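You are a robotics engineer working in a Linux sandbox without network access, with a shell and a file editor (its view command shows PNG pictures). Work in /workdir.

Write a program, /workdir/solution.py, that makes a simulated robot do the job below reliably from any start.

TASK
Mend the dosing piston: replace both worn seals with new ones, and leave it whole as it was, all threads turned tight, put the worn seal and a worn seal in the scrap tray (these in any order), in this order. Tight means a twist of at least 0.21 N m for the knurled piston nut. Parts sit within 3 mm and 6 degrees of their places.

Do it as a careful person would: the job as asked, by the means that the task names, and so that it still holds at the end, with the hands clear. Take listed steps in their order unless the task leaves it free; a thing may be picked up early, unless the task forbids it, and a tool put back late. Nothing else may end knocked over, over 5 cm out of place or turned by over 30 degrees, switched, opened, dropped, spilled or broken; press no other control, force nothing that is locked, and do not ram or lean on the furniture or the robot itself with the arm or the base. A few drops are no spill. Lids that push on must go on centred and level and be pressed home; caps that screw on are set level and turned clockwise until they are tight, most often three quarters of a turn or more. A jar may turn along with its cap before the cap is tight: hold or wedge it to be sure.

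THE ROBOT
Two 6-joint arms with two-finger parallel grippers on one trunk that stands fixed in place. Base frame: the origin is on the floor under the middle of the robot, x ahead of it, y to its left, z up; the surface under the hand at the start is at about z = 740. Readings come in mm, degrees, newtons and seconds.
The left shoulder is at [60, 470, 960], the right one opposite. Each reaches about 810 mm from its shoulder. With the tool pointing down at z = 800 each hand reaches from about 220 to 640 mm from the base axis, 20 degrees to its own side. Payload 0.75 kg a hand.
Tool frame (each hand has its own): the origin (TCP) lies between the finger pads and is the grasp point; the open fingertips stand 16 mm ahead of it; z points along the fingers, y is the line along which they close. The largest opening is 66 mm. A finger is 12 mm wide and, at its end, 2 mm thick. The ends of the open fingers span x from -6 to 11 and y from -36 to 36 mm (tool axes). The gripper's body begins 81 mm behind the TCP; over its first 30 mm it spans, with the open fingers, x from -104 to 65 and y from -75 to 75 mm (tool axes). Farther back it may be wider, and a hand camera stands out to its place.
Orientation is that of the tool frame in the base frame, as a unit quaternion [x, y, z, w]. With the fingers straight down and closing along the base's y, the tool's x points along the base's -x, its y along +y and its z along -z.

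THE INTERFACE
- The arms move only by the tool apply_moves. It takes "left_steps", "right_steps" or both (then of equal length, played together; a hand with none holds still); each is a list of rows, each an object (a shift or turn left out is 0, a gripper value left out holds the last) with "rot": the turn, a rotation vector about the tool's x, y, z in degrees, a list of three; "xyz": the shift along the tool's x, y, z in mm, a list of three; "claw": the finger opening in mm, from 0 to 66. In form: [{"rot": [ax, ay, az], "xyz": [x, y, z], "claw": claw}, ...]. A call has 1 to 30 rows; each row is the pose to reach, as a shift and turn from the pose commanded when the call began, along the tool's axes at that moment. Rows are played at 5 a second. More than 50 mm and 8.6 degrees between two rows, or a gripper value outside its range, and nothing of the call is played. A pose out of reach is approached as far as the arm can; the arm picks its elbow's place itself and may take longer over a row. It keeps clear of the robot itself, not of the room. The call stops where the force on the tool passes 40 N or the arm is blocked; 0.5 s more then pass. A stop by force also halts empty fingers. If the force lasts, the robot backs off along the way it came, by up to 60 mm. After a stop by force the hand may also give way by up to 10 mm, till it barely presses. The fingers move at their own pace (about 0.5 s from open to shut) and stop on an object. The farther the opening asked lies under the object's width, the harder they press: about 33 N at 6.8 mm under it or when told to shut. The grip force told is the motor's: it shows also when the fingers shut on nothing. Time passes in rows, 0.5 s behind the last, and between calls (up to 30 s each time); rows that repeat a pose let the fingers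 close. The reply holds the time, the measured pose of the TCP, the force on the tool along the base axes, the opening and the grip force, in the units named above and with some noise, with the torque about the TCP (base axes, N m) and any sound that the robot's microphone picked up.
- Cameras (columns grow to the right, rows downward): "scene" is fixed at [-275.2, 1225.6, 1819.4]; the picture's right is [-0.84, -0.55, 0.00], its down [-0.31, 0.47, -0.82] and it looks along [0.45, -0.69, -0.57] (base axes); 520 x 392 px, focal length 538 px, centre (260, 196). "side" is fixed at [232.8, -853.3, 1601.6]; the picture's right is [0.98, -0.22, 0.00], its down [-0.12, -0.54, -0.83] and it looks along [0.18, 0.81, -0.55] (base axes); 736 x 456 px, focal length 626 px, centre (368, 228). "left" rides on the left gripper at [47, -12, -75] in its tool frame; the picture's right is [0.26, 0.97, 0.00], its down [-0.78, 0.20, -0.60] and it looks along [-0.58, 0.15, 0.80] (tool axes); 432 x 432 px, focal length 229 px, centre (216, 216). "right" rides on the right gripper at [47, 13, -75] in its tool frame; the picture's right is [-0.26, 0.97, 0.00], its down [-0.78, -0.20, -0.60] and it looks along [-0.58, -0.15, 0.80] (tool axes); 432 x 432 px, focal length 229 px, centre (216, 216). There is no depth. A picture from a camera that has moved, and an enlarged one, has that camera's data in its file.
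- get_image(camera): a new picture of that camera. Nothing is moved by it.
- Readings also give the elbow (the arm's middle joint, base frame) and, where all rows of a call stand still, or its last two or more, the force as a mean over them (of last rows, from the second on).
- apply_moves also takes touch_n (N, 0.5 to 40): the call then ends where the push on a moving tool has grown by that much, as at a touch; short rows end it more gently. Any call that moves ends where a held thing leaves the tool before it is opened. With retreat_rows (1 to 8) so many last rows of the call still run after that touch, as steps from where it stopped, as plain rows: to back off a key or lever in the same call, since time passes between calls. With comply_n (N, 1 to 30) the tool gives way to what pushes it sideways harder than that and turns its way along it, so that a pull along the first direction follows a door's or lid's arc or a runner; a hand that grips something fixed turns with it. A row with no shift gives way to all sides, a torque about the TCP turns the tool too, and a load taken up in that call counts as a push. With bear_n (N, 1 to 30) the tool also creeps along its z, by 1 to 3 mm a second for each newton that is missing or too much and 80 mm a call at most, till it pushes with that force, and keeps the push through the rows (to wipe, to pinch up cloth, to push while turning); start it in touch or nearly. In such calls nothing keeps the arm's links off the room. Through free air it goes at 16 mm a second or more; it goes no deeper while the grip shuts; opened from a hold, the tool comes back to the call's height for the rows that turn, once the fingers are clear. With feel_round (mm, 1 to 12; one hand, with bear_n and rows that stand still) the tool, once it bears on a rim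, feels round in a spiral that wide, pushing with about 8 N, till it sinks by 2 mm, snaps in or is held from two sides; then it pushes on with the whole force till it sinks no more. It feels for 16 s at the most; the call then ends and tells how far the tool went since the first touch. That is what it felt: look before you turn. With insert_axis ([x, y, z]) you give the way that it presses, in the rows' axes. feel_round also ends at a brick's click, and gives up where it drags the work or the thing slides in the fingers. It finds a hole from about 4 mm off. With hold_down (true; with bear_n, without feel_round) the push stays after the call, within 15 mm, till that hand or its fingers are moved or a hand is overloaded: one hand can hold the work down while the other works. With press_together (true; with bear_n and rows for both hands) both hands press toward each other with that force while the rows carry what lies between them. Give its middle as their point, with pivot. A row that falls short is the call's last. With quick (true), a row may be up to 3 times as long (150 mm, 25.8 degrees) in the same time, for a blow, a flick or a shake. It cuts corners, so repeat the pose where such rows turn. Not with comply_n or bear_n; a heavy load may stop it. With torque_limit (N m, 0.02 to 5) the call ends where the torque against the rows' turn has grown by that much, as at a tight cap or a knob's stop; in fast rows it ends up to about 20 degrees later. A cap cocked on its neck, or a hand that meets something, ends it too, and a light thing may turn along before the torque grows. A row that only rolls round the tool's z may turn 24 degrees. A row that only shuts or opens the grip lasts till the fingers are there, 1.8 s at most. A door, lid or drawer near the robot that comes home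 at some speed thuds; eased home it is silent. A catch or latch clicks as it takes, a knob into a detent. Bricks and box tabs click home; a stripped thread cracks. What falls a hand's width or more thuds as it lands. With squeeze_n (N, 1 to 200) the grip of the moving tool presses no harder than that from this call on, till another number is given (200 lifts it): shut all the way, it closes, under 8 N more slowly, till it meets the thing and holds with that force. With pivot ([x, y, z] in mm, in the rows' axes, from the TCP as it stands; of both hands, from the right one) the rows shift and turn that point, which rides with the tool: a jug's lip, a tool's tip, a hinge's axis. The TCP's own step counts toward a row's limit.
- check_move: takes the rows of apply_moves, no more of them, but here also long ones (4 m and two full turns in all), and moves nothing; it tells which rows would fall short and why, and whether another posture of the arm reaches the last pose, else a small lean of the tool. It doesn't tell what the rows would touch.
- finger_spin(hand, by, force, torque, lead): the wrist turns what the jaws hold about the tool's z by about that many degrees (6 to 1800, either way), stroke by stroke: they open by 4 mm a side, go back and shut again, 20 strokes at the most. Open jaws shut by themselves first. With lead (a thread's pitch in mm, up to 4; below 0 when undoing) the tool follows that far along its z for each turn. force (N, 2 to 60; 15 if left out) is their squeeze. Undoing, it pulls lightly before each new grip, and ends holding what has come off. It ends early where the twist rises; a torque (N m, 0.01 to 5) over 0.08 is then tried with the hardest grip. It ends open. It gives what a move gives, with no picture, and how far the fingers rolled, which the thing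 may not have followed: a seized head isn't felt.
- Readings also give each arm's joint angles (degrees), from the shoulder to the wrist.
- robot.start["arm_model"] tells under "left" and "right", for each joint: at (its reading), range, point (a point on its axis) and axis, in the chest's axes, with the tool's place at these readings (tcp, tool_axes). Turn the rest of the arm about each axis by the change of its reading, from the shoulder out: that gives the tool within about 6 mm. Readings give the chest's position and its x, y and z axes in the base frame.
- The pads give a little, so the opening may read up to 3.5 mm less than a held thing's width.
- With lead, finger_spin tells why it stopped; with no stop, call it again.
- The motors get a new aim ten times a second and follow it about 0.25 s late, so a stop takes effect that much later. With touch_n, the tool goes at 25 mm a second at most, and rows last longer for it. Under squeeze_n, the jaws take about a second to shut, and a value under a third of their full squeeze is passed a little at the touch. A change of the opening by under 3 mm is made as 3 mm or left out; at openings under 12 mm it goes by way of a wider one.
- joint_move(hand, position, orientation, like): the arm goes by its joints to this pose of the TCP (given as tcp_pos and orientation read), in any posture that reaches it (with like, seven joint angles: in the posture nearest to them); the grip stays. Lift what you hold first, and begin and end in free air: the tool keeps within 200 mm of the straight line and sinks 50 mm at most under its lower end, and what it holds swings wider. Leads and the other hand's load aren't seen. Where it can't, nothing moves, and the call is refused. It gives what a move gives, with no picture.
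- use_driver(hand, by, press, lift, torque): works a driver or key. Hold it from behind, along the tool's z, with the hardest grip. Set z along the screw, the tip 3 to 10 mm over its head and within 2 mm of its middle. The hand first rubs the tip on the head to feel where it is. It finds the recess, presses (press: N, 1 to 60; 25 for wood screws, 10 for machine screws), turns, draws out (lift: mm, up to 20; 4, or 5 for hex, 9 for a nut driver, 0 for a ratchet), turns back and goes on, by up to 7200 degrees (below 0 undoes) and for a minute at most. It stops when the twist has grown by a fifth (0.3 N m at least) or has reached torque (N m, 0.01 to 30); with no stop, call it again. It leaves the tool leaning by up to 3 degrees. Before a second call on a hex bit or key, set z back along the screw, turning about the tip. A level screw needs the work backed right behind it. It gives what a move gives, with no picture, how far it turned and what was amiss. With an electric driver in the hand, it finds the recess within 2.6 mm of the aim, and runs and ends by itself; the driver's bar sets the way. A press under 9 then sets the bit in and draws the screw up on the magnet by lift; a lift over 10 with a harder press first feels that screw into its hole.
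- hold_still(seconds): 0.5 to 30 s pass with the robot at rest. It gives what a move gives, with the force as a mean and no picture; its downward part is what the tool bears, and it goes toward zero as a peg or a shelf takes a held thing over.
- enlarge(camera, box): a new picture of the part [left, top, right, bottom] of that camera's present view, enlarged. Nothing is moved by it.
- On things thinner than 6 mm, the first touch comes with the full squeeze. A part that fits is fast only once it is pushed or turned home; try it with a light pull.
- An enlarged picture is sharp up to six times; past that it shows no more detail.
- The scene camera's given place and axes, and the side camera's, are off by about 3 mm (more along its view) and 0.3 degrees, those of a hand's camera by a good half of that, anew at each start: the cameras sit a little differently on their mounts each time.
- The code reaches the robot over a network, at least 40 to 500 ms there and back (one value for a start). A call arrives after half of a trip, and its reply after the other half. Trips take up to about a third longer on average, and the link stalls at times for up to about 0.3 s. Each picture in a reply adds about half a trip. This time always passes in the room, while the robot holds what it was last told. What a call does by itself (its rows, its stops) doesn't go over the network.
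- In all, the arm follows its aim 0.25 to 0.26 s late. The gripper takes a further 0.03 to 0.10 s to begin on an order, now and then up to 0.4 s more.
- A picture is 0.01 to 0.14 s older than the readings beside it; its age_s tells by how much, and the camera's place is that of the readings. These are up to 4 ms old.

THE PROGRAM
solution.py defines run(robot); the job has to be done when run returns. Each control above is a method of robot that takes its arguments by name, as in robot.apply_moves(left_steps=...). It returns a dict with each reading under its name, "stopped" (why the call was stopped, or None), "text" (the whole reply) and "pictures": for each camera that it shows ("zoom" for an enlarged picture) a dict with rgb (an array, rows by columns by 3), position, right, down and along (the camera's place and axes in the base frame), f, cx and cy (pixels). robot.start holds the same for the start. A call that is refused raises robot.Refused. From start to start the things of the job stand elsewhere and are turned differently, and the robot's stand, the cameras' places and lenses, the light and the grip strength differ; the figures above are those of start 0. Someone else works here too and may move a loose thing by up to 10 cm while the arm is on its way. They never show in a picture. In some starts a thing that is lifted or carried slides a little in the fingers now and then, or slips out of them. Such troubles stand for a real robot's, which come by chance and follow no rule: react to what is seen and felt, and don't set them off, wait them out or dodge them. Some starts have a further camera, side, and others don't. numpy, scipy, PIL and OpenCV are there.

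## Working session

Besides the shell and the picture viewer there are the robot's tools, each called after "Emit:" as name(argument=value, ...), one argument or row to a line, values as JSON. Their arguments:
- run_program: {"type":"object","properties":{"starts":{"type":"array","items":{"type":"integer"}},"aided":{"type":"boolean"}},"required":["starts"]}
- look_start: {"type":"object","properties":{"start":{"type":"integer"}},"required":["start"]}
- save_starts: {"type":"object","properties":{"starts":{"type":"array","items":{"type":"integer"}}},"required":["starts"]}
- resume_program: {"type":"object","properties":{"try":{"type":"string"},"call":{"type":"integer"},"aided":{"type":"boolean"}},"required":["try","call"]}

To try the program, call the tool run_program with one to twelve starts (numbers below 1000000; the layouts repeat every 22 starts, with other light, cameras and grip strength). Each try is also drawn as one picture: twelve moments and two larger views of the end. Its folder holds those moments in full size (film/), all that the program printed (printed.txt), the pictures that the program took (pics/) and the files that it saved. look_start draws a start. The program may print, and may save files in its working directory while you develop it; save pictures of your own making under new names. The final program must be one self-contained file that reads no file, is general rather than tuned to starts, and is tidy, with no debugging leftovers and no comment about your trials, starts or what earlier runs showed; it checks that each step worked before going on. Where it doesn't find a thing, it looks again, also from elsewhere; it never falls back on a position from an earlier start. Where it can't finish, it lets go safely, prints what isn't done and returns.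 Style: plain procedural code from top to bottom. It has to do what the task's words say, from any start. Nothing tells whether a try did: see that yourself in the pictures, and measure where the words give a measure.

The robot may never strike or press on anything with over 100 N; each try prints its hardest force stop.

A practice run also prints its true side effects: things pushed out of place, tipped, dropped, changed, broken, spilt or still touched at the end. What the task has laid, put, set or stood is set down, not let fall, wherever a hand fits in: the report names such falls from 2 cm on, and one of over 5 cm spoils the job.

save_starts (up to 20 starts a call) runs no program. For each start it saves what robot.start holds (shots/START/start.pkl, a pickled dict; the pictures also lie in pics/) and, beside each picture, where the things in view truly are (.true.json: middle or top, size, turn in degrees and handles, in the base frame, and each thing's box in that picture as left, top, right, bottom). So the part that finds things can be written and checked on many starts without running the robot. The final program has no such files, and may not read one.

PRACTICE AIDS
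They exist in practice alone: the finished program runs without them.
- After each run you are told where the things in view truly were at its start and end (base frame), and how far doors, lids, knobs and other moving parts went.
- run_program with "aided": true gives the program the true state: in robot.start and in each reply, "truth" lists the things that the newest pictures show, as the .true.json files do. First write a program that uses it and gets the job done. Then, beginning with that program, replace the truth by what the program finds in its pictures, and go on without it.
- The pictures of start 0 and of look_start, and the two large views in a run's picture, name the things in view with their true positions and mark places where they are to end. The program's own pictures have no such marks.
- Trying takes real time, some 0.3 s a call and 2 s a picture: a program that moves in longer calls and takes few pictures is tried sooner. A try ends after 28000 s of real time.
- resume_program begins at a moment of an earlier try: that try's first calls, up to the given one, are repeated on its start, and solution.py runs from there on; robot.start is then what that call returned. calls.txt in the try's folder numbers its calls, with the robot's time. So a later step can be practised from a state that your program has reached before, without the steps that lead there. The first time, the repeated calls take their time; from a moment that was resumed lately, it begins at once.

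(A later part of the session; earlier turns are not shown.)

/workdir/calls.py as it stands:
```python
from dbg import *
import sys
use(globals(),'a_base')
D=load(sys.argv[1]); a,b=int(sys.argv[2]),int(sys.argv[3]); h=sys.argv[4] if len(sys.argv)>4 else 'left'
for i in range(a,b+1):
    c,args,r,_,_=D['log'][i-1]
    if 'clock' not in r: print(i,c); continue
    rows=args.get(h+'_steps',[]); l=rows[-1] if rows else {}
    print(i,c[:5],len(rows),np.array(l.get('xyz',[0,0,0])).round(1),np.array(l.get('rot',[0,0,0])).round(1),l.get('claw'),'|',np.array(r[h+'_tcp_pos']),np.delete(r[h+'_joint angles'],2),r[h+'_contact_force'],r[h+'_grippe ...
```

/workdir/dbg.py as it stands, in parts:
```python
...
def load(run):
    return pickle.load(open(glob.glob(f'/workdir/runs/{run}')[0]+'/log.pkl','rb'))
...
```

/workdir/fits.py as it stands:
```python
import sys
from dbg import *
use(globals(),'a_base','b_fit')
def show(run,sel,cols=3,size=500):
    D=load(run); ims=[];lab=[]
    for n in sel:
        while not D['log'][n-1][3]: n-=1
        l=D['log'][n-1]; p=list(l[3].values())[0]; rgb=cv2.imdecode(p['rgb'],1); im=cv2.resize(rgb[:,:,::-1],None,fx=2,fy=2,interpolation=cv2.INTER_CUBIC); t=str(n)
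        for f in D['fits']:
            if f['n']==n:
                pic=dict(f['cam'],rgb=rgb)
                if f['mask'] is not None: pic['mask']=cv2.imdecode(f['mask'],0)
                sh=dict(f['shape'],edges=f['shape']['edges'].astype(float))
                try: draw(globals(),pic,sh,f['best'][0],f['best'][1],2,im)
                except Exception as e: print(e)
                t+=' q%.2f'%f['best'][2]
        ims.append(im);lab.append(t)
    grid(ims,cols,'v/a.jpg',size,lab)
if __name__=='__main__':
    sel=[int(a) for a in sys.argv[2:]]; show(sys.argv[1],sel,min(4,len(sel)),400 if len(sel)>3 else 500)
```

Emit:
run_program(
  starts=[5,4,6,9,10,12,13,14],
  aided=true,
)

```text
start 5: the program ran to its end; ended at 903 s after 508 calls; force stops 0; side effects: none; picture: runs/031_start5/film.png
truly, at the start (base frame, mm): new seal middle [447.0, 30.0, 745.0], turned 54.0 degrees; guide ring middle [392.0, 163.0, 834.0], turned -90.0 degrees; new seal middle [473.0, 163.0, 745.0], turned 102.0 degrees; follower plate middle [392.0, 163.0, 858.0], turned -90.0 degrees; knurled piston nut middle [392.0, 163.0, 872.0], turned -90.0 degrees; worn seal middle [392.0, 163.0, 820.0], turned -90.0 degrees; worn seal middle [392.0, 163.0, 847.0], turned -90.0 degrees; scrap top [419.0, 297.0, 744.0], turned -83.0 degrees; white spares box left side middle [372.0, -115.0, 741.0], turned to -0.0 degrees (shut 90.0, open 0.0); white spares box left front ear middle [280.0, -115.0, 741.0], turned to -0.0 degrees (shut 90.0, open 0.0); white spares box left back ear middle [464.0, -115.0, 741.0], turned to 0.0 degrees (shut 90.0, open 0.0); white spares box middle [372.0, -222.0, 741.0], turned -90.0 degrees; white spares box front wall middle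 [280.0, -222.0, 741.0], turned to -0.0 degrees (shut 90.0, open 0.0); white spares box wall top middle [251.0, -222.0, 741.0], turned to -0.0 degrees (shut 90.0, open 0.0); white spares box back wall middle [465.0, -222.0, 741.0], turned to -0.0 degrees (shut 90.0, open 0.0); white spares box left lid wing middle [555.0, -126.0, 741.0], turned to 0.0 degrees (shut 90.0, open 0.0)
truly, at the end (base frame, mm): new seal middle [392.0, 162.0, 847.0], turned 58.0 degrees; guide ring middle [392.0, 162.0, 834.0], turned -91.0 degrees; new seal middle [392.0, 162.0, 820.0], turned 35.0 degrees; follower plate middle [392.0, 162.0, 858.0], turned -82.0 degrees; knurled piston nut middle [392.0, 163.0, 872.0], turned -74.0 degrees; worn seal middle [393.0, 291.0, 749.0], turned -73.0 degrees; worn seal middle [449.0, 300.0, 749.0], turned -71.0 degrees; scrap top [422.0, 295.0, 744.0], turned -84.0 degrees; knurled coil nut middle [262.0, 503.0, 748.0], turned 90.0 degrees; knurled coil nut middle [262.0, 443.0, 748.0], turned 90.0 degrees; coil plug middle [327.0, 503.0, 754.0], turned -90.0 degrees; seal tin middle [272.0, -432.0, 750.0], turned -78.0 degrees; coil plug middle [327.0, 443.0, 754.0], turned -90.0 degrees; bronze silencer middle [404.0, 468.0, 770.0], turned -90.0 degrees; knurled coil nut middle [262.0, 563.0, 748.0], turned 90.0 degrees; coil plug middle [327.0, 563.0, 754.0], turned -90.0 degrees
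truly, parts that move: white spares box left side turns from 90 (shut) to 0 (open) degrees: -0 at the start, -0 to -0 on the way, -0 at the end; white spares box left front ear turns from 90 (shut) to 0 (open) degrees: -0 at the start, -0 to -0 on the way, -0 at the end; white spares box left back ear turns from 90 (shut) to 0 (open) degrees: 0 at the start, 0 to 0 on the way, 0 at the end; white spares box front wall turns from 90 (shut) to 0 (open) degrees: -0 at the start, -0 to -0 on the way, -0 at the end; white spares box wall top turns from 90 (shut) to 0 (open) degrees: -0 at the start, -0 to -0 on the way, -0 at the end; white spares box back wall turns from 90 (shut) to 0 (open) degrees: -0 at the start, -0 to -0 on the way, -0 at the end; white spares box left lid wing turns from 90 (shut) to 0 (open) degrees: 0 at the start, 0 to 0 on the way, 0 at the end; white spares box right front ear turns from 90 (shut) to 0 (open) degrees: -0 at the start, -0 to -0 on the way, -0 at the end
The nut is tight with 0.41 N m.
The piston is mended and the worn seals are in the scrap tray.

start 4: the program ran to its end; ended at 811 s after 574 calls; force stops 0; side effects: none; picture: runs/031_start4/film.png
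truly, at the start (base frame, mm): new seal middle [324.0, 54.0, 745.0], turned 142.0 degrees; guide ring middle [442.0, 113.0, 834.0], turned -90.0 degrees; new seal middle [502.0, -10.0, 745.0], turned 66.0 degrees; follower plate middle [442.0, 113.0, 858.0], turned -90.0 degrees; knurled piston nut middle [442.0, 113.0, 872.0], turned -90.0 degrees; worn seal middle [442.0, 113.0, 820.0], turned -90.0 degrees; worn seal middle [442.0, 113.0, 847.0], turned -90.0 degrees; scrap top [426.0, 218.0, 744.0], turned -92.0 degrees; white spares box left front ear middle [330.0, -165.0, 741.0], turned to -0.0 degrees (shut 90.0, open 0.0); white spares box left side middle [422.0, -165.0, 741.0], turned to -0.0 degrees (shut 90.0, open 0.0); white spares box left back ear middle [514.0, -165.0, 741.0], turned to 0.0 degrees (shut 90.0, open 0.0); white spares box front wall middle [330.0, -272.0, 741.0], turned to -0.0 degrees (shut 90.0, open 0.0); white spares box wall top middle [301.0, -272.0, 741.0], turned to -0.0 degrees (shut 90.0, open 0.0); white spares box inner wall middle [273.0, -272.0, 741.0], turned to -0.0 degrees (shut 90.0, open 0.0); white spares box middle [422.0, -272.0, 741.0], turned -90.0 degrees; white spares box back wall middle [515.0, -272.0, 741.0], turned to -0.0 degrees (shut 90.0, open 0.0)
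truly, at the end (base frame, mm): new seal middle [442.0, 112.0, 847.0], turned 153.0 degrees; guide ring middle [442.0, 113.0, 834.0], turned -92.0 degrees; new seal middle [442.0, 113.0, 820.0], turned 108.0 degrees; follower plate middle [442.0, 113.0, 858.0], turned -91.0 degrees; knurled piston nut middle [442.0, 113.0, 871.0], turned 162.0 degrees; worn seal middle [458.0, 218.0, 749.0], turned -68.0 degrees; worn seal middle [400.0, 219.0, 749.0], turned -81.0 degrees; scrap top [428.0, 217.0, 744.0], turned -92.0 degrees; seal tin middle [322.0, -482.0, 750.0], turned -78.0 degrees; knurled coil nut middle [312.0, 453.0, 748.0], turned 90.0 degrees; knurled coil nut middle [312.0, 513.0, 748.0], turned 90.0 degrees; knurled coil nut middle [312.0, 393.0, 748.0], turned 90.0 degrees; coil plug middle [377.0, 453.0, 754.0], turned -90.0 degrees; coil plug middle [377.0, 513.0, 754.0], turned -90.0 degrees; coil plug middle [377.0, 393.0, 754.0], turned -90.0 degrees; white spares box right front ear middle [330.0, -379.0, 741.0], turned to -0.0 degrees (shut 90.0, open 0.0)
truly, parts that move: white spares box left front ear turns from 90 (shut) to 0 (open) degrees: -0 at the start, -0 to -0 on the way, -0 at the end; white spares box left side turns from 90 (shut) to 0 (open) degrees: -0 at the start, -0 to -0 on the way, -0 at the end; white spares box left back ear turns from 90 (shut) to 0 (open) degrees: 0 at the start, 0 to 0 on the way, 0 at the end; white spares box front wall turns from 90 (shut) to 0 (open) degrees: -0 at the start, -0 to -0 on the way, -0 at the end; white spares box wall top turns from 90 (shut) to 0 (open) degrees: -0 at the start, -0 to -0 on the way, -0 at the end; white spares box inner wall turns from 90 (shut) to 0 (open) degrees: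 -0 at the start, -0 to -0 on the way, -0 at the end; white spares box back wall turns from 90 (shut) to 0 (open) degrees: -0 at the start, -0 to -0 on the way, -0 at the end; white spares box right front ear turns from 90 (shut) to 0 (open) degrees: -0 at the start, -0 to -0 on the way, -0 at the end
Trouble: the follower plate slipped out of the fingers. Taking stock again.
Trouble: the nut slipped out of the fingers. Taking stock again.
The nut is tight with 0.39 N m.
The piston is mended and the worn seals are in the scrap tray.

start 6: the program ran to its end; ended at 820 s after 576 calls; force stops 0; side effects: none; picture: runs/031_start6/film.png
truly, at the start (base frame, mm): new seal middle [421.0, -54.0, 745.0], turned 124.0 degrees; guide ring middle [442.0, 113.0, 834.0], turned -90.0 degrees; new seal middle [338.0, -4.0, 745.0], turned 103.0 degrees; follower plate middle [442.0, 113.0, 858.0], turned -90.0 degrees; knurled piston nut middle [442.0, 113.0, 872.0], turned -90.0 degrees; worn seal middle [442.0, 113.0, 820.0], turned -90.0 degrees; worn seal middle [442.0, 113.0, 847.0], turned -90.0 degrees; scrap top [364.0, 200.0, 744.0], turned -56.0 degrees; white spares box left front ear middle [330.0, -165.0, 741.0], turned to -0.0 degrees (shut 90.0, open 0.0); white spares box left side middle [422.0, -165.0, 741.0], turned to -0.0 degrees (shut 90.0, open 0.0); scrap tray middle [364.0, 200.0, 754.0], turned -56.0 degrees; white spares box inner wall middle [273.0, -272.0, 741.0], turned to -0.0 degrees (shut 90.0, open 0.0); white spares box wall top middle [301.0, -272.0, 741.0], turned to -0.0 degrees (shut 90.0, open 0.0); white spares box front wall middle [330.0, -272.0, 741.0], turned to -0.0 degrees (shut 90.0, open 0.0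); white spares box left back ear middle [514.0, -166.0, 741.0], turned to 0.0 degrees (shut 90.0, open 0.0); white spares box middle [422.0, -272.0, 741.0], turned -90.0 degrees
truly, at the end (base frame, mm): new seal middle [443.0, 112.0, 820.0], turned 166.0 degrees; guide ring middle [442.0, 112.0, 834.0], turned -92.0 degrees; new seal middle [442.0, 113.0, 847.0], turned 147.0 degrees; follower plate middle [442.0, 113.0, 858.0], turned -92.0 degrees; knurled piston nut middle [442.0, 113.0, 871.0], turned -56.0 degrees; worn seal middle [391.0, 214.0, 749.0], turned -53.0 degrees; worn seal middle [341.0, 183.0, 749.0], turned -72.0 degrees; scrap top [365.0, 197.0, 744.0], turned -56.0 degrees; knurled coil nut middle [312.0, 453.0, 748.0], turned 90.0 degrees; knurled coil nut middle [312.0, 513.0, 748.0], turned 90.0 degrees; seal tin middle [322.0, -483.0, 750.0], turned -78.0 degrees; knurled coil nut middle [312.0, 393.0, 748.0], turned 90.0 degrees; coil plug middle [377.0, 453.0, 754.0], turned -90.0 degrees; coil plug middle [377.0, 513.0, 754.0], turned -90.0 degrees; coil plug middle [377.0, 393.0, 754.0], turned -90.0 degrees; bronze silencer middle [454.0, 487.0, 770.0], turned -90.0 degrees
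truly, parts that move: white spares box left front ear turns from 90 (shut) to 0 (open) degrees: -0 at the start, -0 to -0 on the way, -0 at the end; white spares box left side turns from 90 (shut) to 0 (open) degrees: -0 at the start, -0 to -0 on the way, -0 at the end; white spares box inner wall turns from 90 (shut) to 0 (open) degrees: -0 at the start, -0 to -0 on the way, -0 at the end; white spares box wall top turns from 90 (shut) to 0 (open) degrees: -0 at the start, -0 to -0 on the way, -0 at the end; white spares box front wall turns from 90 (shut) to 0 (open) degrees: -0 at the start, -0 to -0 on the way, -0 at the end; white spares box left back ear turns from 90 (shut) to 0 (open) degrees: 0 at the start, 0 to 0 on the way, 0 at the end; white spares box right front ear turns from 90 (shut) to 0 (open) degrees: -0 at the start, -0 to -0 on the way, -0 at the end; white spares box right side turns from 90 (shut) to 0 (open) degrees: -0 at the start, -0 to -0 on the way, -0 at the end
The nut is tight with 0.44 N m.
The piston is mended and the worn seals are in the scrap tray.

start 9: the program ran to its end; ended at 843 s after 544 calls; force stops 0; side effects: none; picture: runs/031_start9/film.png
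truly, at the start (base frame, mm): new seal middle [274.0, -51.0, 745.0], turned -144.0 degrees; guide ring middle [392.0, -162.0, 834.0], turned -135.0 degrees; new seal middle [432.0, -264.0, 745.0], turned -130.0 degrees; follower plate middle [392.0, -162.0, 858.0], turned -135.0 degrees; knurled piston nut middle [392.0, -162.0, 872.0], turned -135.0 degrees; worn seal middle [392.0, -162.0, 820.0], turned -135.0 degrees; worn seal middle [392.0, -162.0, 847.0], turned -135.0 degrees; scrap top [424.0, -46.0, 744.0], turned -125.0 degrees; scrap tray middle [424.0, -46.0, 754.0], turned -125.0 degrees; knurled coil nut middle [498.0, 128.0, 748.0], turned 45.0 degrees; coil plug middle [544.0, 82.0, 754.0], turned -135.0 degrees; white spares box left side middle [182.0, -345.0, 741.0], turned to -0.0 degrees (shut 90.0, open 0.0); knurled coil nut middle [541.0, 170.0, 748.0], turned 45.0 degrees; bronze silencer middle [616.0, 45.0, 770.0], turned -135.0 degrees; white spares box left back ear middle [246.0, -410.0, 741.0], turned to 0.0 degrees (shut 90.0, open 0.0); coil plug middle [587.0, 124.0, 754.0], turned -135.0 degrees
truly, at the end (base frame, mm): new seal middle [392.0, -162.0, 847.0], turned 80.0 degrees; guide ring middle [392.0, -163.0, 834.0], turned -138.0 degrees; new seal middle [392.0, -163.0, 820.0], turned 112.0 degrees; follower plate middle [393.0, -163.0, 858.0], turned -140.0 degrees; knurled piston nut middle [392.0, -162.0, 871.0], turned -30.0 degrees; worn seal middle [448.0, -67.0, 749.0], turned -180.0 degrees; worn seal middle [400.0, -39.0, 749.0], turned -173.0 degrees; scrap top [425.0, -51.0, 744.0], turned -124.0 degrees; white spares box left lid wing middle [303.0, -482.0, 741.0], turned to 0.0 degrees (shut 90.0, open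 0.0); white spares box left back ear middle [246.0, -410.0, 741.0], turned to 0.0 degrees (shut 90.0, open 0.0); white spares box lid middle [233.0, -547.0, 741.0], turned to -0.0 degrees (shut 90.0, open 0.0); white spares box back wall middle [171.0, -486.0, 741.0], turned to -0.0 degrees (shut 90.0, open 0.0); white spares box left side middle [182.0, -345.0, 741.0], turned to -0.0 degrees (shut 90.0, open 0.0); white spares box lid flap middle [291.0, -606.0, 741.0], turned to 0.0 degrees (shut 90.0, open 0.0); white spares box middle [106.0, -421.0, 741.0], turned -135.0 degrees; white spares box right lid wing middle [167.0, -617.0, 741.0], turned to 0.0 degrees (shut 90.0, open 0.0)
truly, parts that move: white spares box left side turns from 90 (shut) to 0 (open) degrees: -0 at the start, -0 to -0 on the way, -0 at the end; white spares box left back ear turns from 90 (shut) to 0 (open) degrees: 0 at the start, 0 to 0 on the way, 0 at the end; white spares box left lid wing turns from 90 (shut) to 0 (open) degrees: 0 at the start, 0 to 0 on the way, 0 at the end; white spares box back wall turns from 90 (shut) to 0 (open) degrees: -0 at the start, -0 to -0 on the way, -0 at the end; white spares box lid turns from 90 (shut) to 0 (open) degrees: -0 at the start, -0 to -0 on the way, -0 at the end; white spares box lid flap turns from 90 (shut) to 0 (open) degrees: 0 at the start, 0 to 0 on the way, 0 at the end; white spares box right lid wing turns from 90 (shut) to 0 (open) degrees: 0 at the start, 0 to 0 on the way, 0 at the end
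Trouble: the new seal is not where it was. Taking stock again.
The nut is tight with 0.44 N m.
The piston is mended and the worn seals are in the scrap tray.

start 10: the program ran to its end; ended at 1161 s after 664 calls; force stops 0; side effects: none; picture: runs/031_start10/film.png
truly, at the start (base frame, mm): new seal middle [485.0, -15.0, 745.0], turned -97.0 degrees; guide ring middle [442.0, 113.0, 834.0], turned -90.0 degrees; new seal middle [404.0, 12.0, 745.0], turned -171.0 degrees; follower plate middle [442.0, 113.0, 858.0], turned -90.0 degrees; knurled piston nut middle [442.0, 113.0, 872.0], turned -90.0 degrees; worn seal middle [442.0, 113.0, 820.0], turned -90.0 degrees; worn seal middle [442.0, 113.0, 847.0], turned -90.0 degrees; scrap top [348.0, 220.0, 744.0], turned -53.0 degrees; scrap tray middle [348.0, 220.0, 754.0], turned -53.0 degrees; white spares box left front ear middle [330.0, -165.0, 741.0], turned to -0.0 degrees (shut 90.0, open 0.0); coil plug middle [377.0, 393.0, 754.0], turned -90.0 degrees; knurled coil nut middle [312.0, 393.0, 748.0], turned 90.0 degrees; bronze silencer middle [454.0, 417.0, 770.0], turned -90.0 degrees; white spares box left side middle [422.0, -165.0, 741.0], turned to -0.0 degrees (shut 90.0, open 0.0); pressure gauge middle [510.0, 417.0, 778.0], turned -90.0 degrees; coil plug middle [377.0, 453.0, 754.0], turned -90.0 degrees
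truly, at the end (base frame, mm): new seal middle [442.0, 112.0, 820.0], turned 110.0 degrees; guide ring middle [442.0, 112.0, 834.0], turned -82.0 degrees; new seal middle [442.0, 112.0, 847.0], turned -150.0 degrees; follower plate middle [442.0, 113.0, 858.0], turned -148.0 degrees; knurled piston nut middle [254.0, 147.0, 754.0], turned -72.0 degrees; worn seal middle [559.0, 282.0, 745.0], turned -127.0 degrees; worn seal middle [303.0, 4.0, 745.0], turned -109.0 degrees; scrap top [348.0, 220.0, 744.0], turned -53.0 degrees; seal tin middle [322.0, -483.0, 750.0], turned -78.0 degrees; knurled coil nut middle [312.0, 453.0, 748.0], turned 90.0 degrees; knurled coil nut middle [312.0, 513.0, 748.0], turned 90.0 degrees; knurled coil nut middle [312.0, 393.0, 748.0], turned 90.0 degrees; coil plug middle [377.0, 453.0, 754.0], turned -90.0 degrees; coil plug middle [377.0, 513.0, 754.0], turned -90.0 degrees; coil plug middle [377.0, 393.0, 754.0], turned -90.0 degrees; white spares box right front ear middle [330.0, -380.0, 741.0], turned to -0.0 degrees (shut 90.0, open 0.0)
truly, parts that move: white spares box left front ear turns from 90 (shut) to 0 (open) degrees: -0 at the start, -0 to -0 on the way, -0 at the end; white spares box left side turns from 90 (shut) to 0 (open) degrees: -0 at the start, -0 to -0 on the way, -0 at the end; white spares box right front ear turns from 90 (shut) to 0 (open) degrees: -0 at the start, -0 to -0 on the way, -0 at the end; white spares box left back ear turns from 90 (shut) to 0 (open) degrees: 0 at the start, 0 to 0 on the way, 0 at the end; white spares box front wall turns from 90 (shut) to 0 (open) degrees: -0 at the start, -0 to -0 on the way, -0 at the end; white spares box wall top turns from 90 (shut) to 0 (open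) degrees: -0 at the start, -0 to -0 on the way, -0 at the end; white spares box inner wall turns from 90 (shut) to 0 (open) degrees: -0 at the start, -0 to -0 on the way, -0 at the end; white spares box left lid wing turns from 90 (shut) to 0 (open) degrees: 0 at the start, 0 to 0 on the way, 0 at the end
Trouble: the new seal slipped out of the fingers. Taking stock again.
Trouble: the nut slipped out of the fingers. Taking stock again.
Trouble: the nut slipped out of the fingers. Taking stock again.
Trouble: the nut is not where it was. Taking stock again.
Trouble: the nut is not where it was. Taking stock again.
Trouble: the nut is not where it was. Taking stock again.
Trouble: the nut is not where it was. Taking stock again.
Trouble: the nut is not where it was. Taking stock again.
Trouble: the nut is not where it was. Taking stock again.
Trouble: the nut is not where it was. Taking stock again.
Trouble: the nut is not where it was. Taking stock again.
Trouble: the nut is not where it was. Taking stock again.
Not done: building the piston up with new seals, tightening the nut, laying both worn seals in the scrap tray.

start 12: the program ran to its end; ended at 858 s after 545 calls; force stops 0; side effects: none; picture: runs/031_start12/film.png
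truly, at the start (base frame, mm): new seal middle [506.0, 133.0, 745.0], turned 94.0 degrees; guide ring middle [392.0, 113.0, 834.0], turned -90.0 degrees; new seal middle [222.0, 6.0, 745.0], turned -47.0 degrees; follower plate middle [392.0, 113.0, 858.0], turned -90.0 degrees; knurled piston nut middle [392.0, 113.0, 872.0], turned -90.0 degrees; worn seal middle [392.0, 113.0, 820.0], turned -90.0 degrees; worn seal middle [392.0, 113.0, 847.0], turned -90.0 degrees; scrap top [399.0, 245.0, 744.0], turned -93.0 degrees; white spares box left front ear middle [280.0, -165.0, 741.0], turned to -0.0 degrees (shut 90.0, open 0.0); white spares box left side middle [372.0, -165.0, 741.0], turned to -0.0 degrees (shut 90.0, open 0.0); pressure gauge middle [460.0, 417.0, 778.0], turned -90.0 degrees; bronze silencer middle [404.0, 417.0, 770.0], turned -90.0 degrees; coil plug middle [327.0, 393.0, 754.0], turned -90.0 degrees; scrap tray middle [399.0, 245.0, 754.0], turned -93.0 degrees; bronze silencer middle [404.0, 487.0, 770.0], turned -90.0 degrees; white spares box left back ear middle [464.0, -166.0, 741.0], turned to 0.0 degrees (shut 90.0, open 0.0)
truly, at the end (base frame, mm): new seal middle [392.0, 112.0, 847.0], turned 166.0 degrees; guide ring middle [392.0, 112.0, 834.0], turned -75.0 degrees; new seal middle [392.0, 113.0, 820.0], turned 86.0 degrees; follower plate middle [392.0, 113.0, 858.0], turned -122.0 degrees; knurled piston nut middle [392.0, 112.0, 872.0], turned -32.0 degrees; worn seal middle [370.0, 246.0, 749.0], turned -86.0 degrees; worn seal middle [427.0, 243.0, 749.0], turned -75.0 degrees; scrap top [400.0, 245.0, 744.0], turned -93.0 degrees; knurled coil nut middle [262.0, 453.0, 748.0], turned 90.0 degrees; coil plug middle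 [327.0, 452.0, 754.0], turned -90.0 degrees; seal tin middle [272.0, -483.0, 750.0], turned -78.0 degrees; knurled coil nut middle [262.0, 513.0, 748.0], turned 90.0 degrees; coil plug middle [327.0, 513.0, 754.0], turned -90.0 degrees; bronze silencer middle [404.0, 487.0, 770.0], turned -90.0 degrees; knurled coil nut middle [262.0, 393.0, 748.0], turned 90.0 degrees; coil plug middle [327.0, 393.0, 754.0], turned -90.0 degrees
truly, parts that move: white spares box left front ear turns from 90 (shut) to 0 (open) degrees: -0 at the start, -0 to -0 on the way, -0 at the end; white spares box left side turns from 90 (shut) to 0 (open) degrees: -0 at the start, -0 to -0 on the way, -0 at the end; white spares box left back ear turns from 90 (shut) to 0 (open) degrees: 0 at the start, 0 to 0 on the way, 0 at the end; white spares box right front ear turns from 90 (shut) to 0 (open) degrees: -0 at the start, -0 to -0 on the way, -0 at the end; white spares box right side turns from 90 (shut) to 0 (open) degrees: -0 at the start, -0 to -0 on the way, -0 at the end; white spares box left lid wing turns from 90 (shut) to 0 (open) degrees: 0 at the start, 0 to 0 on the way, 0 at the end; white spares box front wall turns from 90 (shut) to 0 (open) degrees: -0 at the start, -0 to -0 on the way, -0 at the end; white spares box wall top turns from 90 (shut) to 0 (open) degrees: -0 at the start, -0 to -0 on the way, -0 at the end
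Trouble: the guide ring slipped out of the fingers. Taking stock again.
The nut is tight with 0.38 N m.
The piston is mended and the worn seals are in the scrap tray.

start 13: the program ran to its end; ended at 666 s after 501 calls; force stops 0; side effects: none; picture: runs/031_start13/film.png
truly, at the start (base frame, mm): new seal middle [274.0, 95.0, 745.0], turned -103.0 degrees; guide ring middle [392.0, 63.0, 834.0], turned -90.0 degrees; new seal middle [442.0, -17.0, 745.0], turned -73.0 degrees; follower plate middle [392.0, 63.0, 858.0], turned -90.0 degrees; knurled piston nut middle [392.0, 63.0, 872.0], turned -90.0 degrees; worn seal middle [392.0, 63.0, 820.0], turned -90.0 degrees; worn seal middle [392.0, 63.0, 847.0], turned -90.0 degrees; scrap top [336.0, 204.0, 744.0], turned -82.0 degrees; scrap tray middle [336.0, 204.0, 754.0], turned -82.0 degrees; bronze silencer middle [404.0, 368.0, 770.0], turned -90.0 degrees; pressure gauge middle [460.0, 368.0, 778.0], turned -90.0 degrees; coil plug middle [327.0, 343.0, 754.0], turned -90.0 degrees; knurled coil nut middle [262.0, 343.0, 748.0], turned 90.0 degrees; coil plug middle [327.0, 403.0, 754.0], turned -90.0 degrees; bronze silencer middle [404.0, 438.0, 770.0], turned -90.0 degrees; fittings block middle [432.0, 403.0, 749.0], turned -90.0 degrees
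truly, at the end (base frame, mm): new seal middle [392.0, 63.0, 847.0], turned -91.0 degrees; guide ring middle [392.0, 62.0, 834.0], turned -90.0 degrees; new seal middle [392.0, 63.0, 820.0], turned -90.0 degrees; follower plate middle [392.0, 63.0, 858.0], turned -81.0 degrees; knurled piston nut middle [392.0, 63.0, 871.0], turned -87.0 degrees; worn seal middle [313.0, 205.0, 749.0], turned 25.0 degrees; worn seal middle [368.0, 212.0, 749.0], turned -38.0 degrees; scrap top [341.0, 206.0, 744.0], turned -82.0 degrees; knurled coil nut middle [262.0, 463.0, 748.0], turned 90.0 degrees; coil plug middle [327.0, 463.0, 754.0], turned -90.0 degrees; seal tin middle [272.0, -532.0, 750.0], turned -78.0 degrees; knurled coil nut middle [262.0, 403.0, 748.0], turned 90.0 degrees; bronze silencer middle [404.0, 438.0, 770.0], turned -90.0 degrees; coil plug middle [327.0, 403.0, 754.0], turned -90.0 degrees; white spares box right front ear middle [280.0, -429.0, 741.0], turned to -0.0 degrees (shut 90.0, open 0.0); bronze silencer middle [404.0, 368.0, 770.0], turned -90.0 degrees
truly, parts that move: white spares box right front ear turns from 90 (shut) to 0 (open) degrees: -0 at the start, -0 to -0 on the way, -0 at the end; white spares box right side turns from 90 (shut) to 0 (open) degrees: -0 at the start, -0 to -0 on the way, -0 at the end; white spares box left side turns from 90 (shut) to 0 (open) degrees: -0 at the start, -0 to -0 on the way, -0 at the end; white spares box left back ear turns from 90 (shut) to 0 (open) degrees: 0 at the start, 0 to 0 on the way, 0 at the end; white spares box left front ear turns from 90 (shut) to 0 (open) degrees: -0 at the start, -0 to -0 on the way, -0 at the end; white spares box wall top turns from 90 (shut) to 0 (open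) degrees: -0 at the start, -0 to -0 on the way, -0 at the end; white spares box front wall turns from 90 (shut) to 0 (open) degrees: -0 at the start, -0 to -0 on the way, -0 at the end; white spares box inner wall turns from 90 (shut) to 0 (open) degrees: -0 at the start, -0 to -0 on the way, -0 at the end
The nut is tight with 0.51 N m.
The piston is mended and the worn seals are in the scrap tray.

start 14: the program ran to its end; ended at 685 s after 531 calls; force stops 0; side effects: none; picture: runs/031_start14/film.png
truly, at the start (base frame, mm): new seal middle [348.0, 156.0, 745.0], turned -125.0 degrees; guide ring middle [442.0, 163.0, 834.0], turned -90.0 degrees; new seal middle [500.0, 74.0, 745.0], turned -107.0 degrees; follower plate middle [442.0, 163.0, 858.0], turned -90.0 degrees; knurled piston nut middle [442.0, 163.0, 872.0], turned -90.0 degrees; worn seal middle [442.0, 163.0, 820.0], turned -90.0 degrees; worn seal middle [442.0, 163.0, 847.0], turned -90.0 degrees; scrap top [460.0, 304.0, 744.0], turned -91.0 degrees; white spares box left front ear middle [330.0, -115.0, 741.0], turned to -0.0 degrees (shut 90.0, open 0.0); white spares box left side middle [422.0, -115.0, 741.0], turned to -0.0 degrees (shut 90.0, open 0.0); bronze silencer middle [454.0, 467.0, 770.0], turned -90.0 degrees; coil plug middle [377.0, 443.0, 754.0], turned -90.0 degrees; pressure gauge middle [510.0, 467.0, 778.0], turned -90.0 degrees; white spares box left back ear middle [514.0, -116.0, 741.0], turned to 0.0 degrees (shut 90.0, open 0.0); knurled coil nut middle [312.0, 443.0, 748.0], turned 90.0 degrees; coil plug middle [377.0, 503.0, 754.0], turned -90.0 degrees
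truly, at the end (base frame, mm): new seal middle [443.0, 163.0, 820.0], turned 28.0 degrees; guide ring middle [442.0, 163.0, 834.0], turned -91.0 degrees; new seal middle [442.0, 163.0, 847.0], turned -42.0 degrees; follower plate middle [442.0, 163.0, 858.0], turned -92.0 degrees; knurled piston nut middle [442.0, 163.0, 872.0], turned -27.0 degrees; worn seal middle [492.0, 303.0, 749.0], turned 173.0 degrees; worn seal middle [435.0, 306.0, 749.0], turned -14.0 degrees; scrap top [462.0, 304.0, 744.0], turned -91.0 degrees; knurled coil nut middle [312.0, 443.0, 748.0], turned 90.0 degrees; knurled coil nut middle [312.0, 503.0, 748.0], turned 90.0 degrees; seal tin middle [322.0, -433.0, 750.0], turned -78.0 degrees; coil plug middle [377.0, 443.0, 754.0], turned -90.0 degrees; coil plug middle [377.0, 503.0, 754.0], turned -90.0 degrees; knurled coil nut middle [312.0, 563.0, 748.0], turned 90.0 degrees; coil plug middle [377.0, 563.0, 754.0], turned -90.0 degrees; bronze silencer middle [454.0, 467.0, 770.0], turned -90.0 degrees
truly, parts that move: white spares box left front ear turns from 90 (shut) to 0 (open) degrees: -0 at the start, -0 to -0 on the way, -0 at the end; white spares box left side turns from 90 (shut) to 0 (open) degrees: -0 at the start, -0 to -0 on the way, -0 at the end; white spares box left back ear turns from 90 (shut) to 0 (open) degrees: 0 at the start, 0 to 0 on the way, 0 at the end; white spares box right front ear turns from 90 (shut) to 0 (open) degrees: -0 at the start, -0 to -0 on the way, -0 at the end; white spares box left lid wing turns from 90 (shut) to 0 (open) degrees: 0 at the start, 0 to 0 on the way, 0 at the end; white spares box back wall turns from 90 (shut) to 0 (open) degrees: -0 at the start, -0 to -0 on the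 way, -0 at the end; white spares box front wall turns from 90 (shut) to 0 (open) degrees: -0 at the start, -0 to -0 on the way, -0 at the end; white spares box wall top turns from 90 (shut) to 0 (open) degrees: -0 at the start, -0 to -0 on the way, -0 at the end
The nut is tight with 0.38 N m.
The piston is mended and the worn seals are in the scrap tray.
```

```bash
cd /workdir; for s in 10 4 12; do echo == $s; grep -B5 "slipped" runs/031_start$s/log.txt | grep -v "spotted\|leaflet\| tray\|measure\|settled" | sed 's/  */ /g'| cut -c1-110; done; grep -A12 "nut slipped" runs/031_start10/log.txt | grep "spotted nut\|PICK\|stack"; grep "measure failed" runs/031_start10/log.txt | head -3
```

```text
== 10
 319 428.3 shut new seal 47.2 4.7 [ 0.73 -0.32 0.56]
 321 431.9 TROUBLE the new seal slipped out of the fingers
--
 412 549.5 shut nut 28.2 32.4 [ 0.52 -0.73 -0.94]
 414 550.5 HEARD ['heard: thud']
 414 552.3 TROUBLE the nut slipped out of the fingers
--
 430 586.4 shut nut 28.2 32.9 [ 0.52 -0.08 0.57]
 432 588.9 TROUBLE the nut slipped out of the fingers
== 4
 342 465.1 shut follower plate 44.9 33.4 [ 0.33 -0.29 0.17]
 344 467.6 TROUBLE the follower plate slipped out of the fingers
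--
 395 543.3 shut nut 29.0 32.9 [ 0.76 -0.76 0.07]
 398 548.4 TROUBLE the nut slipped out of the fingers
== 12
 248 401.8 shut guide ring 46.8 33.0 [ 0.06 0.42 -0.33]
 250 404.4 TROUBLE the guide ring slipped out of the fingers
 417  555.3   stack [0.26 0.29 0.25 0.41 0.59 0.41 0.4  0.39 0.39 0.39 0.39]
 423  573.3   spotted nut [324.52  81.32 738.54] 0.96
 423  573.3 PICK nut left [325.  81. 739.] cost 3 lean 0 yaw -20 room 23
 435  591.9   stack [0.25 0.27 0.24 0.3  0.59 0.41 0.4  0.38 0.39 0.39 0.38]
 449  630.0   spotted nut [266.54 157.29 738.89] 0.72
 453  641.5   measure failed [-12.23 -10.78  -5.59] [-0.37 -0.64] 0.37
 477  699.7   measure failed [-12.7  -12.09  -5.46] [ 1.52 -0.57] 0.33
 501  758.2   measure failed [-12.7  -11.02  -7.57] [ 1.37 -0.7 ] 0.38
```

```bash
cd /workdir; python3 calls.py 031_start10 412 414 left | cut -c1-190;  python3 calls.py 031_start10 430 432 left | cut -c1-190; python3 calls.py 031_start4 395 398 left | cut -c1-190; python3 calls.py 031_start12 248 250 left | cut -c1-190; python3 fits.py 031_start10 453 477
```

```text
412 apply 4 [ 1.2 -0.5  1.7] [ 0.1  0.4 -0. ] 0.0 | [325.5  77.2 757. ] [ 56.9  41.8  87.   -3.   52.6 -18.1] [-0.5, 0.5, 0.0] 28.2 
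413 apply 2 [ -4.2   2.5 -39.1] [-0.3 -1.3  0.2] None | [325.5  76.5 784.5] [ 56.9  38.7  86.5  -2.7  56.2 -18.8] [0.0, -0.6, -2.6] 28.2 
414 apply 6 [   3.4    4.3 -135.9] [-0.  -0.1  0. ] None | [324.7  76.  922.5] [ 57.1  27.   78.2  -2.3  76.  -19.6] [-0.2, -0.2, -2.3] 0.0 stopped in row 6 (left hand): the held thing left 
430 apply 4 [ 1.8  2.1 -3.1] [-0.1 -0.1  0. ] 0.0 | [324.3  77.4 758.3] [ 57.   41.6  87.1  -2.8  52.9 -18.1] [0.2, 0.4, 0.2] 28.2 
431 apply 2 [ -3.8   2.8 -39.2] [-0.2 -1.1  0. ] None | [323.7  77.5 786.3] [ 57.   38.3  86.8  -2.6  56.4 -18.2] [-0.2, -0.3, -2.2] 28.2 
432 apply 5 [   4.     3.7 -134.6] [-0.  -0.1  0. ] None | [323.6  76.4 917.4] [ 57.1  27.1  78.9  -2.3  75.2 -19.1] [-0.4, -0.6, -1.8] 0.0 stopped in row 5 (left hand): the held thing left 
395 apply 4 [1.1 0.1 0.4] [-0.   0.3 -0.1] 0.0 | [292.6 125.3 760.3] [ 56.6  32.1 105.9  -1.9  40.6  -0.5] [0.6, -0.7, -0.5] 29.0 
396 apply 2 [ -7.1   0.7 -37.8] [ 0.1 -1.5  0.1] None | [293.  124.7 790.6] [ 56.6  28.1 105.4  -1.8  45.1  -0.6] [0.3, -0.6, -2.3] 29.0 
397 apply 5 [  -4.7    2.7 -133. ] [ 0.  -0.1  0. ] None | [293.3 124.7 922.6] [56.6 14.7 97.4 -1.5 66.4 -1.7] [0.7, -0.1, -3.2] 29.0 
398 apply 9 [-122.5  131.5   25. ] [ -0.8   1.7 -13.7] None | [449.8  88.4 915.8] [44.9 41.2 54.8 -1.3 82.7 -2. ] [-0.5, -0.1, 0.0] 0.0 stopped in row 7 (left hand): the held thing left the 
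248 apply 4 [2.4 0.1 7.3] [0.  0.5 0.1] 0.0 | [286.3 -75.6 761.1] [67.3 63.8 41.3  0.6 73.3 -0.8] [3.5, -7.3, 1.3] 46.8 
249 apply 2 [ -5.4  -0.1 -40.7] [-0.  -1.2 -0. ] None | [286.8 -76.2 790.7] [67.3 61.3 40.5  0.5 76.6 -0.8] [1.4, -4.4, -1.9] 47.3 
250 apply 5 [  -4.6   -1.6 -130.9] [ 0.1 -4.5 -0.3] None | [287.7 -77.3 799.6] [67.3 60.2 41.   0.4 76.3 -0.8] [2.3, -4.7, 0.0] 0.0 stopped in row 1 (left hand): the held thing left the tool
```

View /workdir/v/a.jpg

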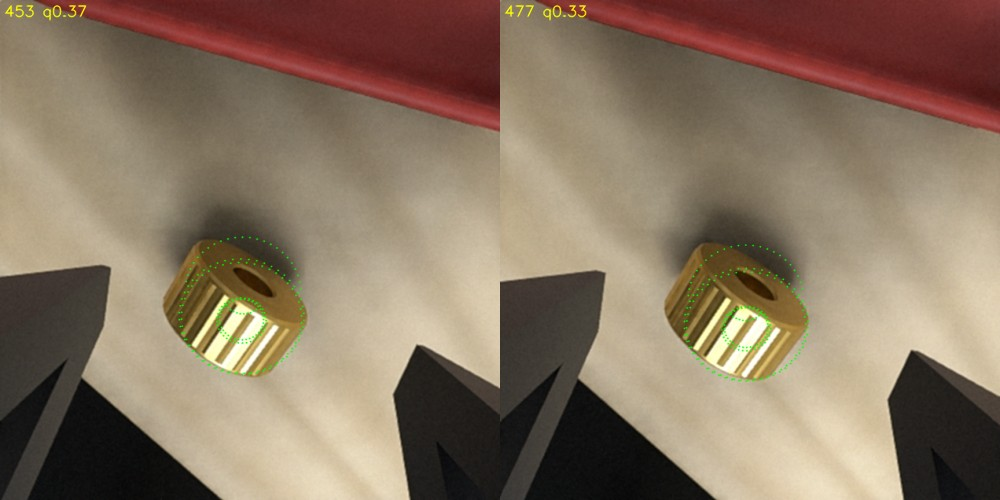

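```bash
cd /workdir; cat > an27.py <<'EOF'
import pickle,glob,sys
names=('new seal','worn seal','guide ring','follower plate','knurled piston nut')
for d in sorted(glob.glob('runs/0%s_start*'%sys.argv[1])):
    try: L=pickle.load(open(d+'/log.pkl','rb'))['log']
    except Exception: continue
    seen={}
    for i,l in enumerate(L):
        for x in l[2].get('truth',[]) or []:
            if x['name'] in names and x.get('tilt',0)>25: seen.setdefault(x['name'],[]).append((i+1,x['tilt'],x['centre']))
    if seen: print(d,{k:(v[0],v[-1]) for k,v in seen.items()})
EOF
python3 an27.py '[123]?'; python3 - <<'EOF'
import pickle
L=pickle.load(open('/workdir/runs/031_start10/log.pkl','rb'))['log']
for n in (409,453):
  for x in L[n-1][2].get('truth',[]) or L[n-2][2].get('truth',[]):
    if 'piston nut' in x['name']: print(x)
EOF
grep -h -A0 "slipped" runs/0[23]*_start*/log.txt | sed 's/.*TROUBLE//' | sort | uniq -c; python3 -c "
import json
for x in json.load(open('/workdir/shots/0/pics/000_scene.true.json'))[:8]: print(x)" 2>&1 | cut -c1-400
```

```text
runs/021_start1 {'new seal': ((220, 26, [477.0, 43.0, 943.0]), (220, 26, [477.0, 43.0, 943.0]))}
runs/022_start11 {'knurled piston nut': ((96, 40, [485.0, 212.0, 879.0]), (129, 39, [485.0, 212.0, 879.0]))}
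runs/024_start0 {'new seal': ((197, 31, [638.0, 346.0, 906.0]), (198, 31, [639.0, 346.0, 906.0]))}
runs/024_start21 {'new seal': ((407, 26, [394.0, 161.0, 851.0]), (407, 26, [394.0, 161.0, 851.0]))}
runs/027_start21 {'new seal': ((128, 31, [395.0, 160.0, 851.0]), (159, 31, [395.0, 160.0, 851.0]))}
runs/031_start10 {'knurled piston nut': ((432, 90, [252.0, 151.0, 755.0]), (664, 90, [254.0, 147.0, 754.0]))}
{'name': 'knurled piston nut', 'centre': [322.0, 76.0, 748.0], 'size': [30.0, 29.0, 16.0], 'yaw': -34.0, 'tilt': 0, 'foot_top_z': [740.0, 756.0]}
{'name': 'knurled piston nut', 'centre': [254.0, 147.0, 754.0], 'size': [30.0, 29.0, 16.0], 'yaw': -72.0, 'tilt': 90, 'foot_top_z': [740.0, 769.0]}
      3  the follower plate slipped out of the fingers
      1  the guide ring slipped out of the fingers
      3  the new seal slipped out of the fingers
      5  the nut slipped out of the fingers
      1  the worn seal slipped out of the fingers
     12 --
Traceback (most recent call last):
  File "<string>", line 3, in <module>
    for x in json.load(open('/workdir/shots/0/pics/000_scene.true.json'))[:8]: print(x)
             ~~~~~~~~~~~~~~~~~~~~~~~~~~~~~~~~~~~~~~~~~~~~~~~~~~~~~~~~~~~~^^^^
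KeyError: slice(None, 8, None)
```

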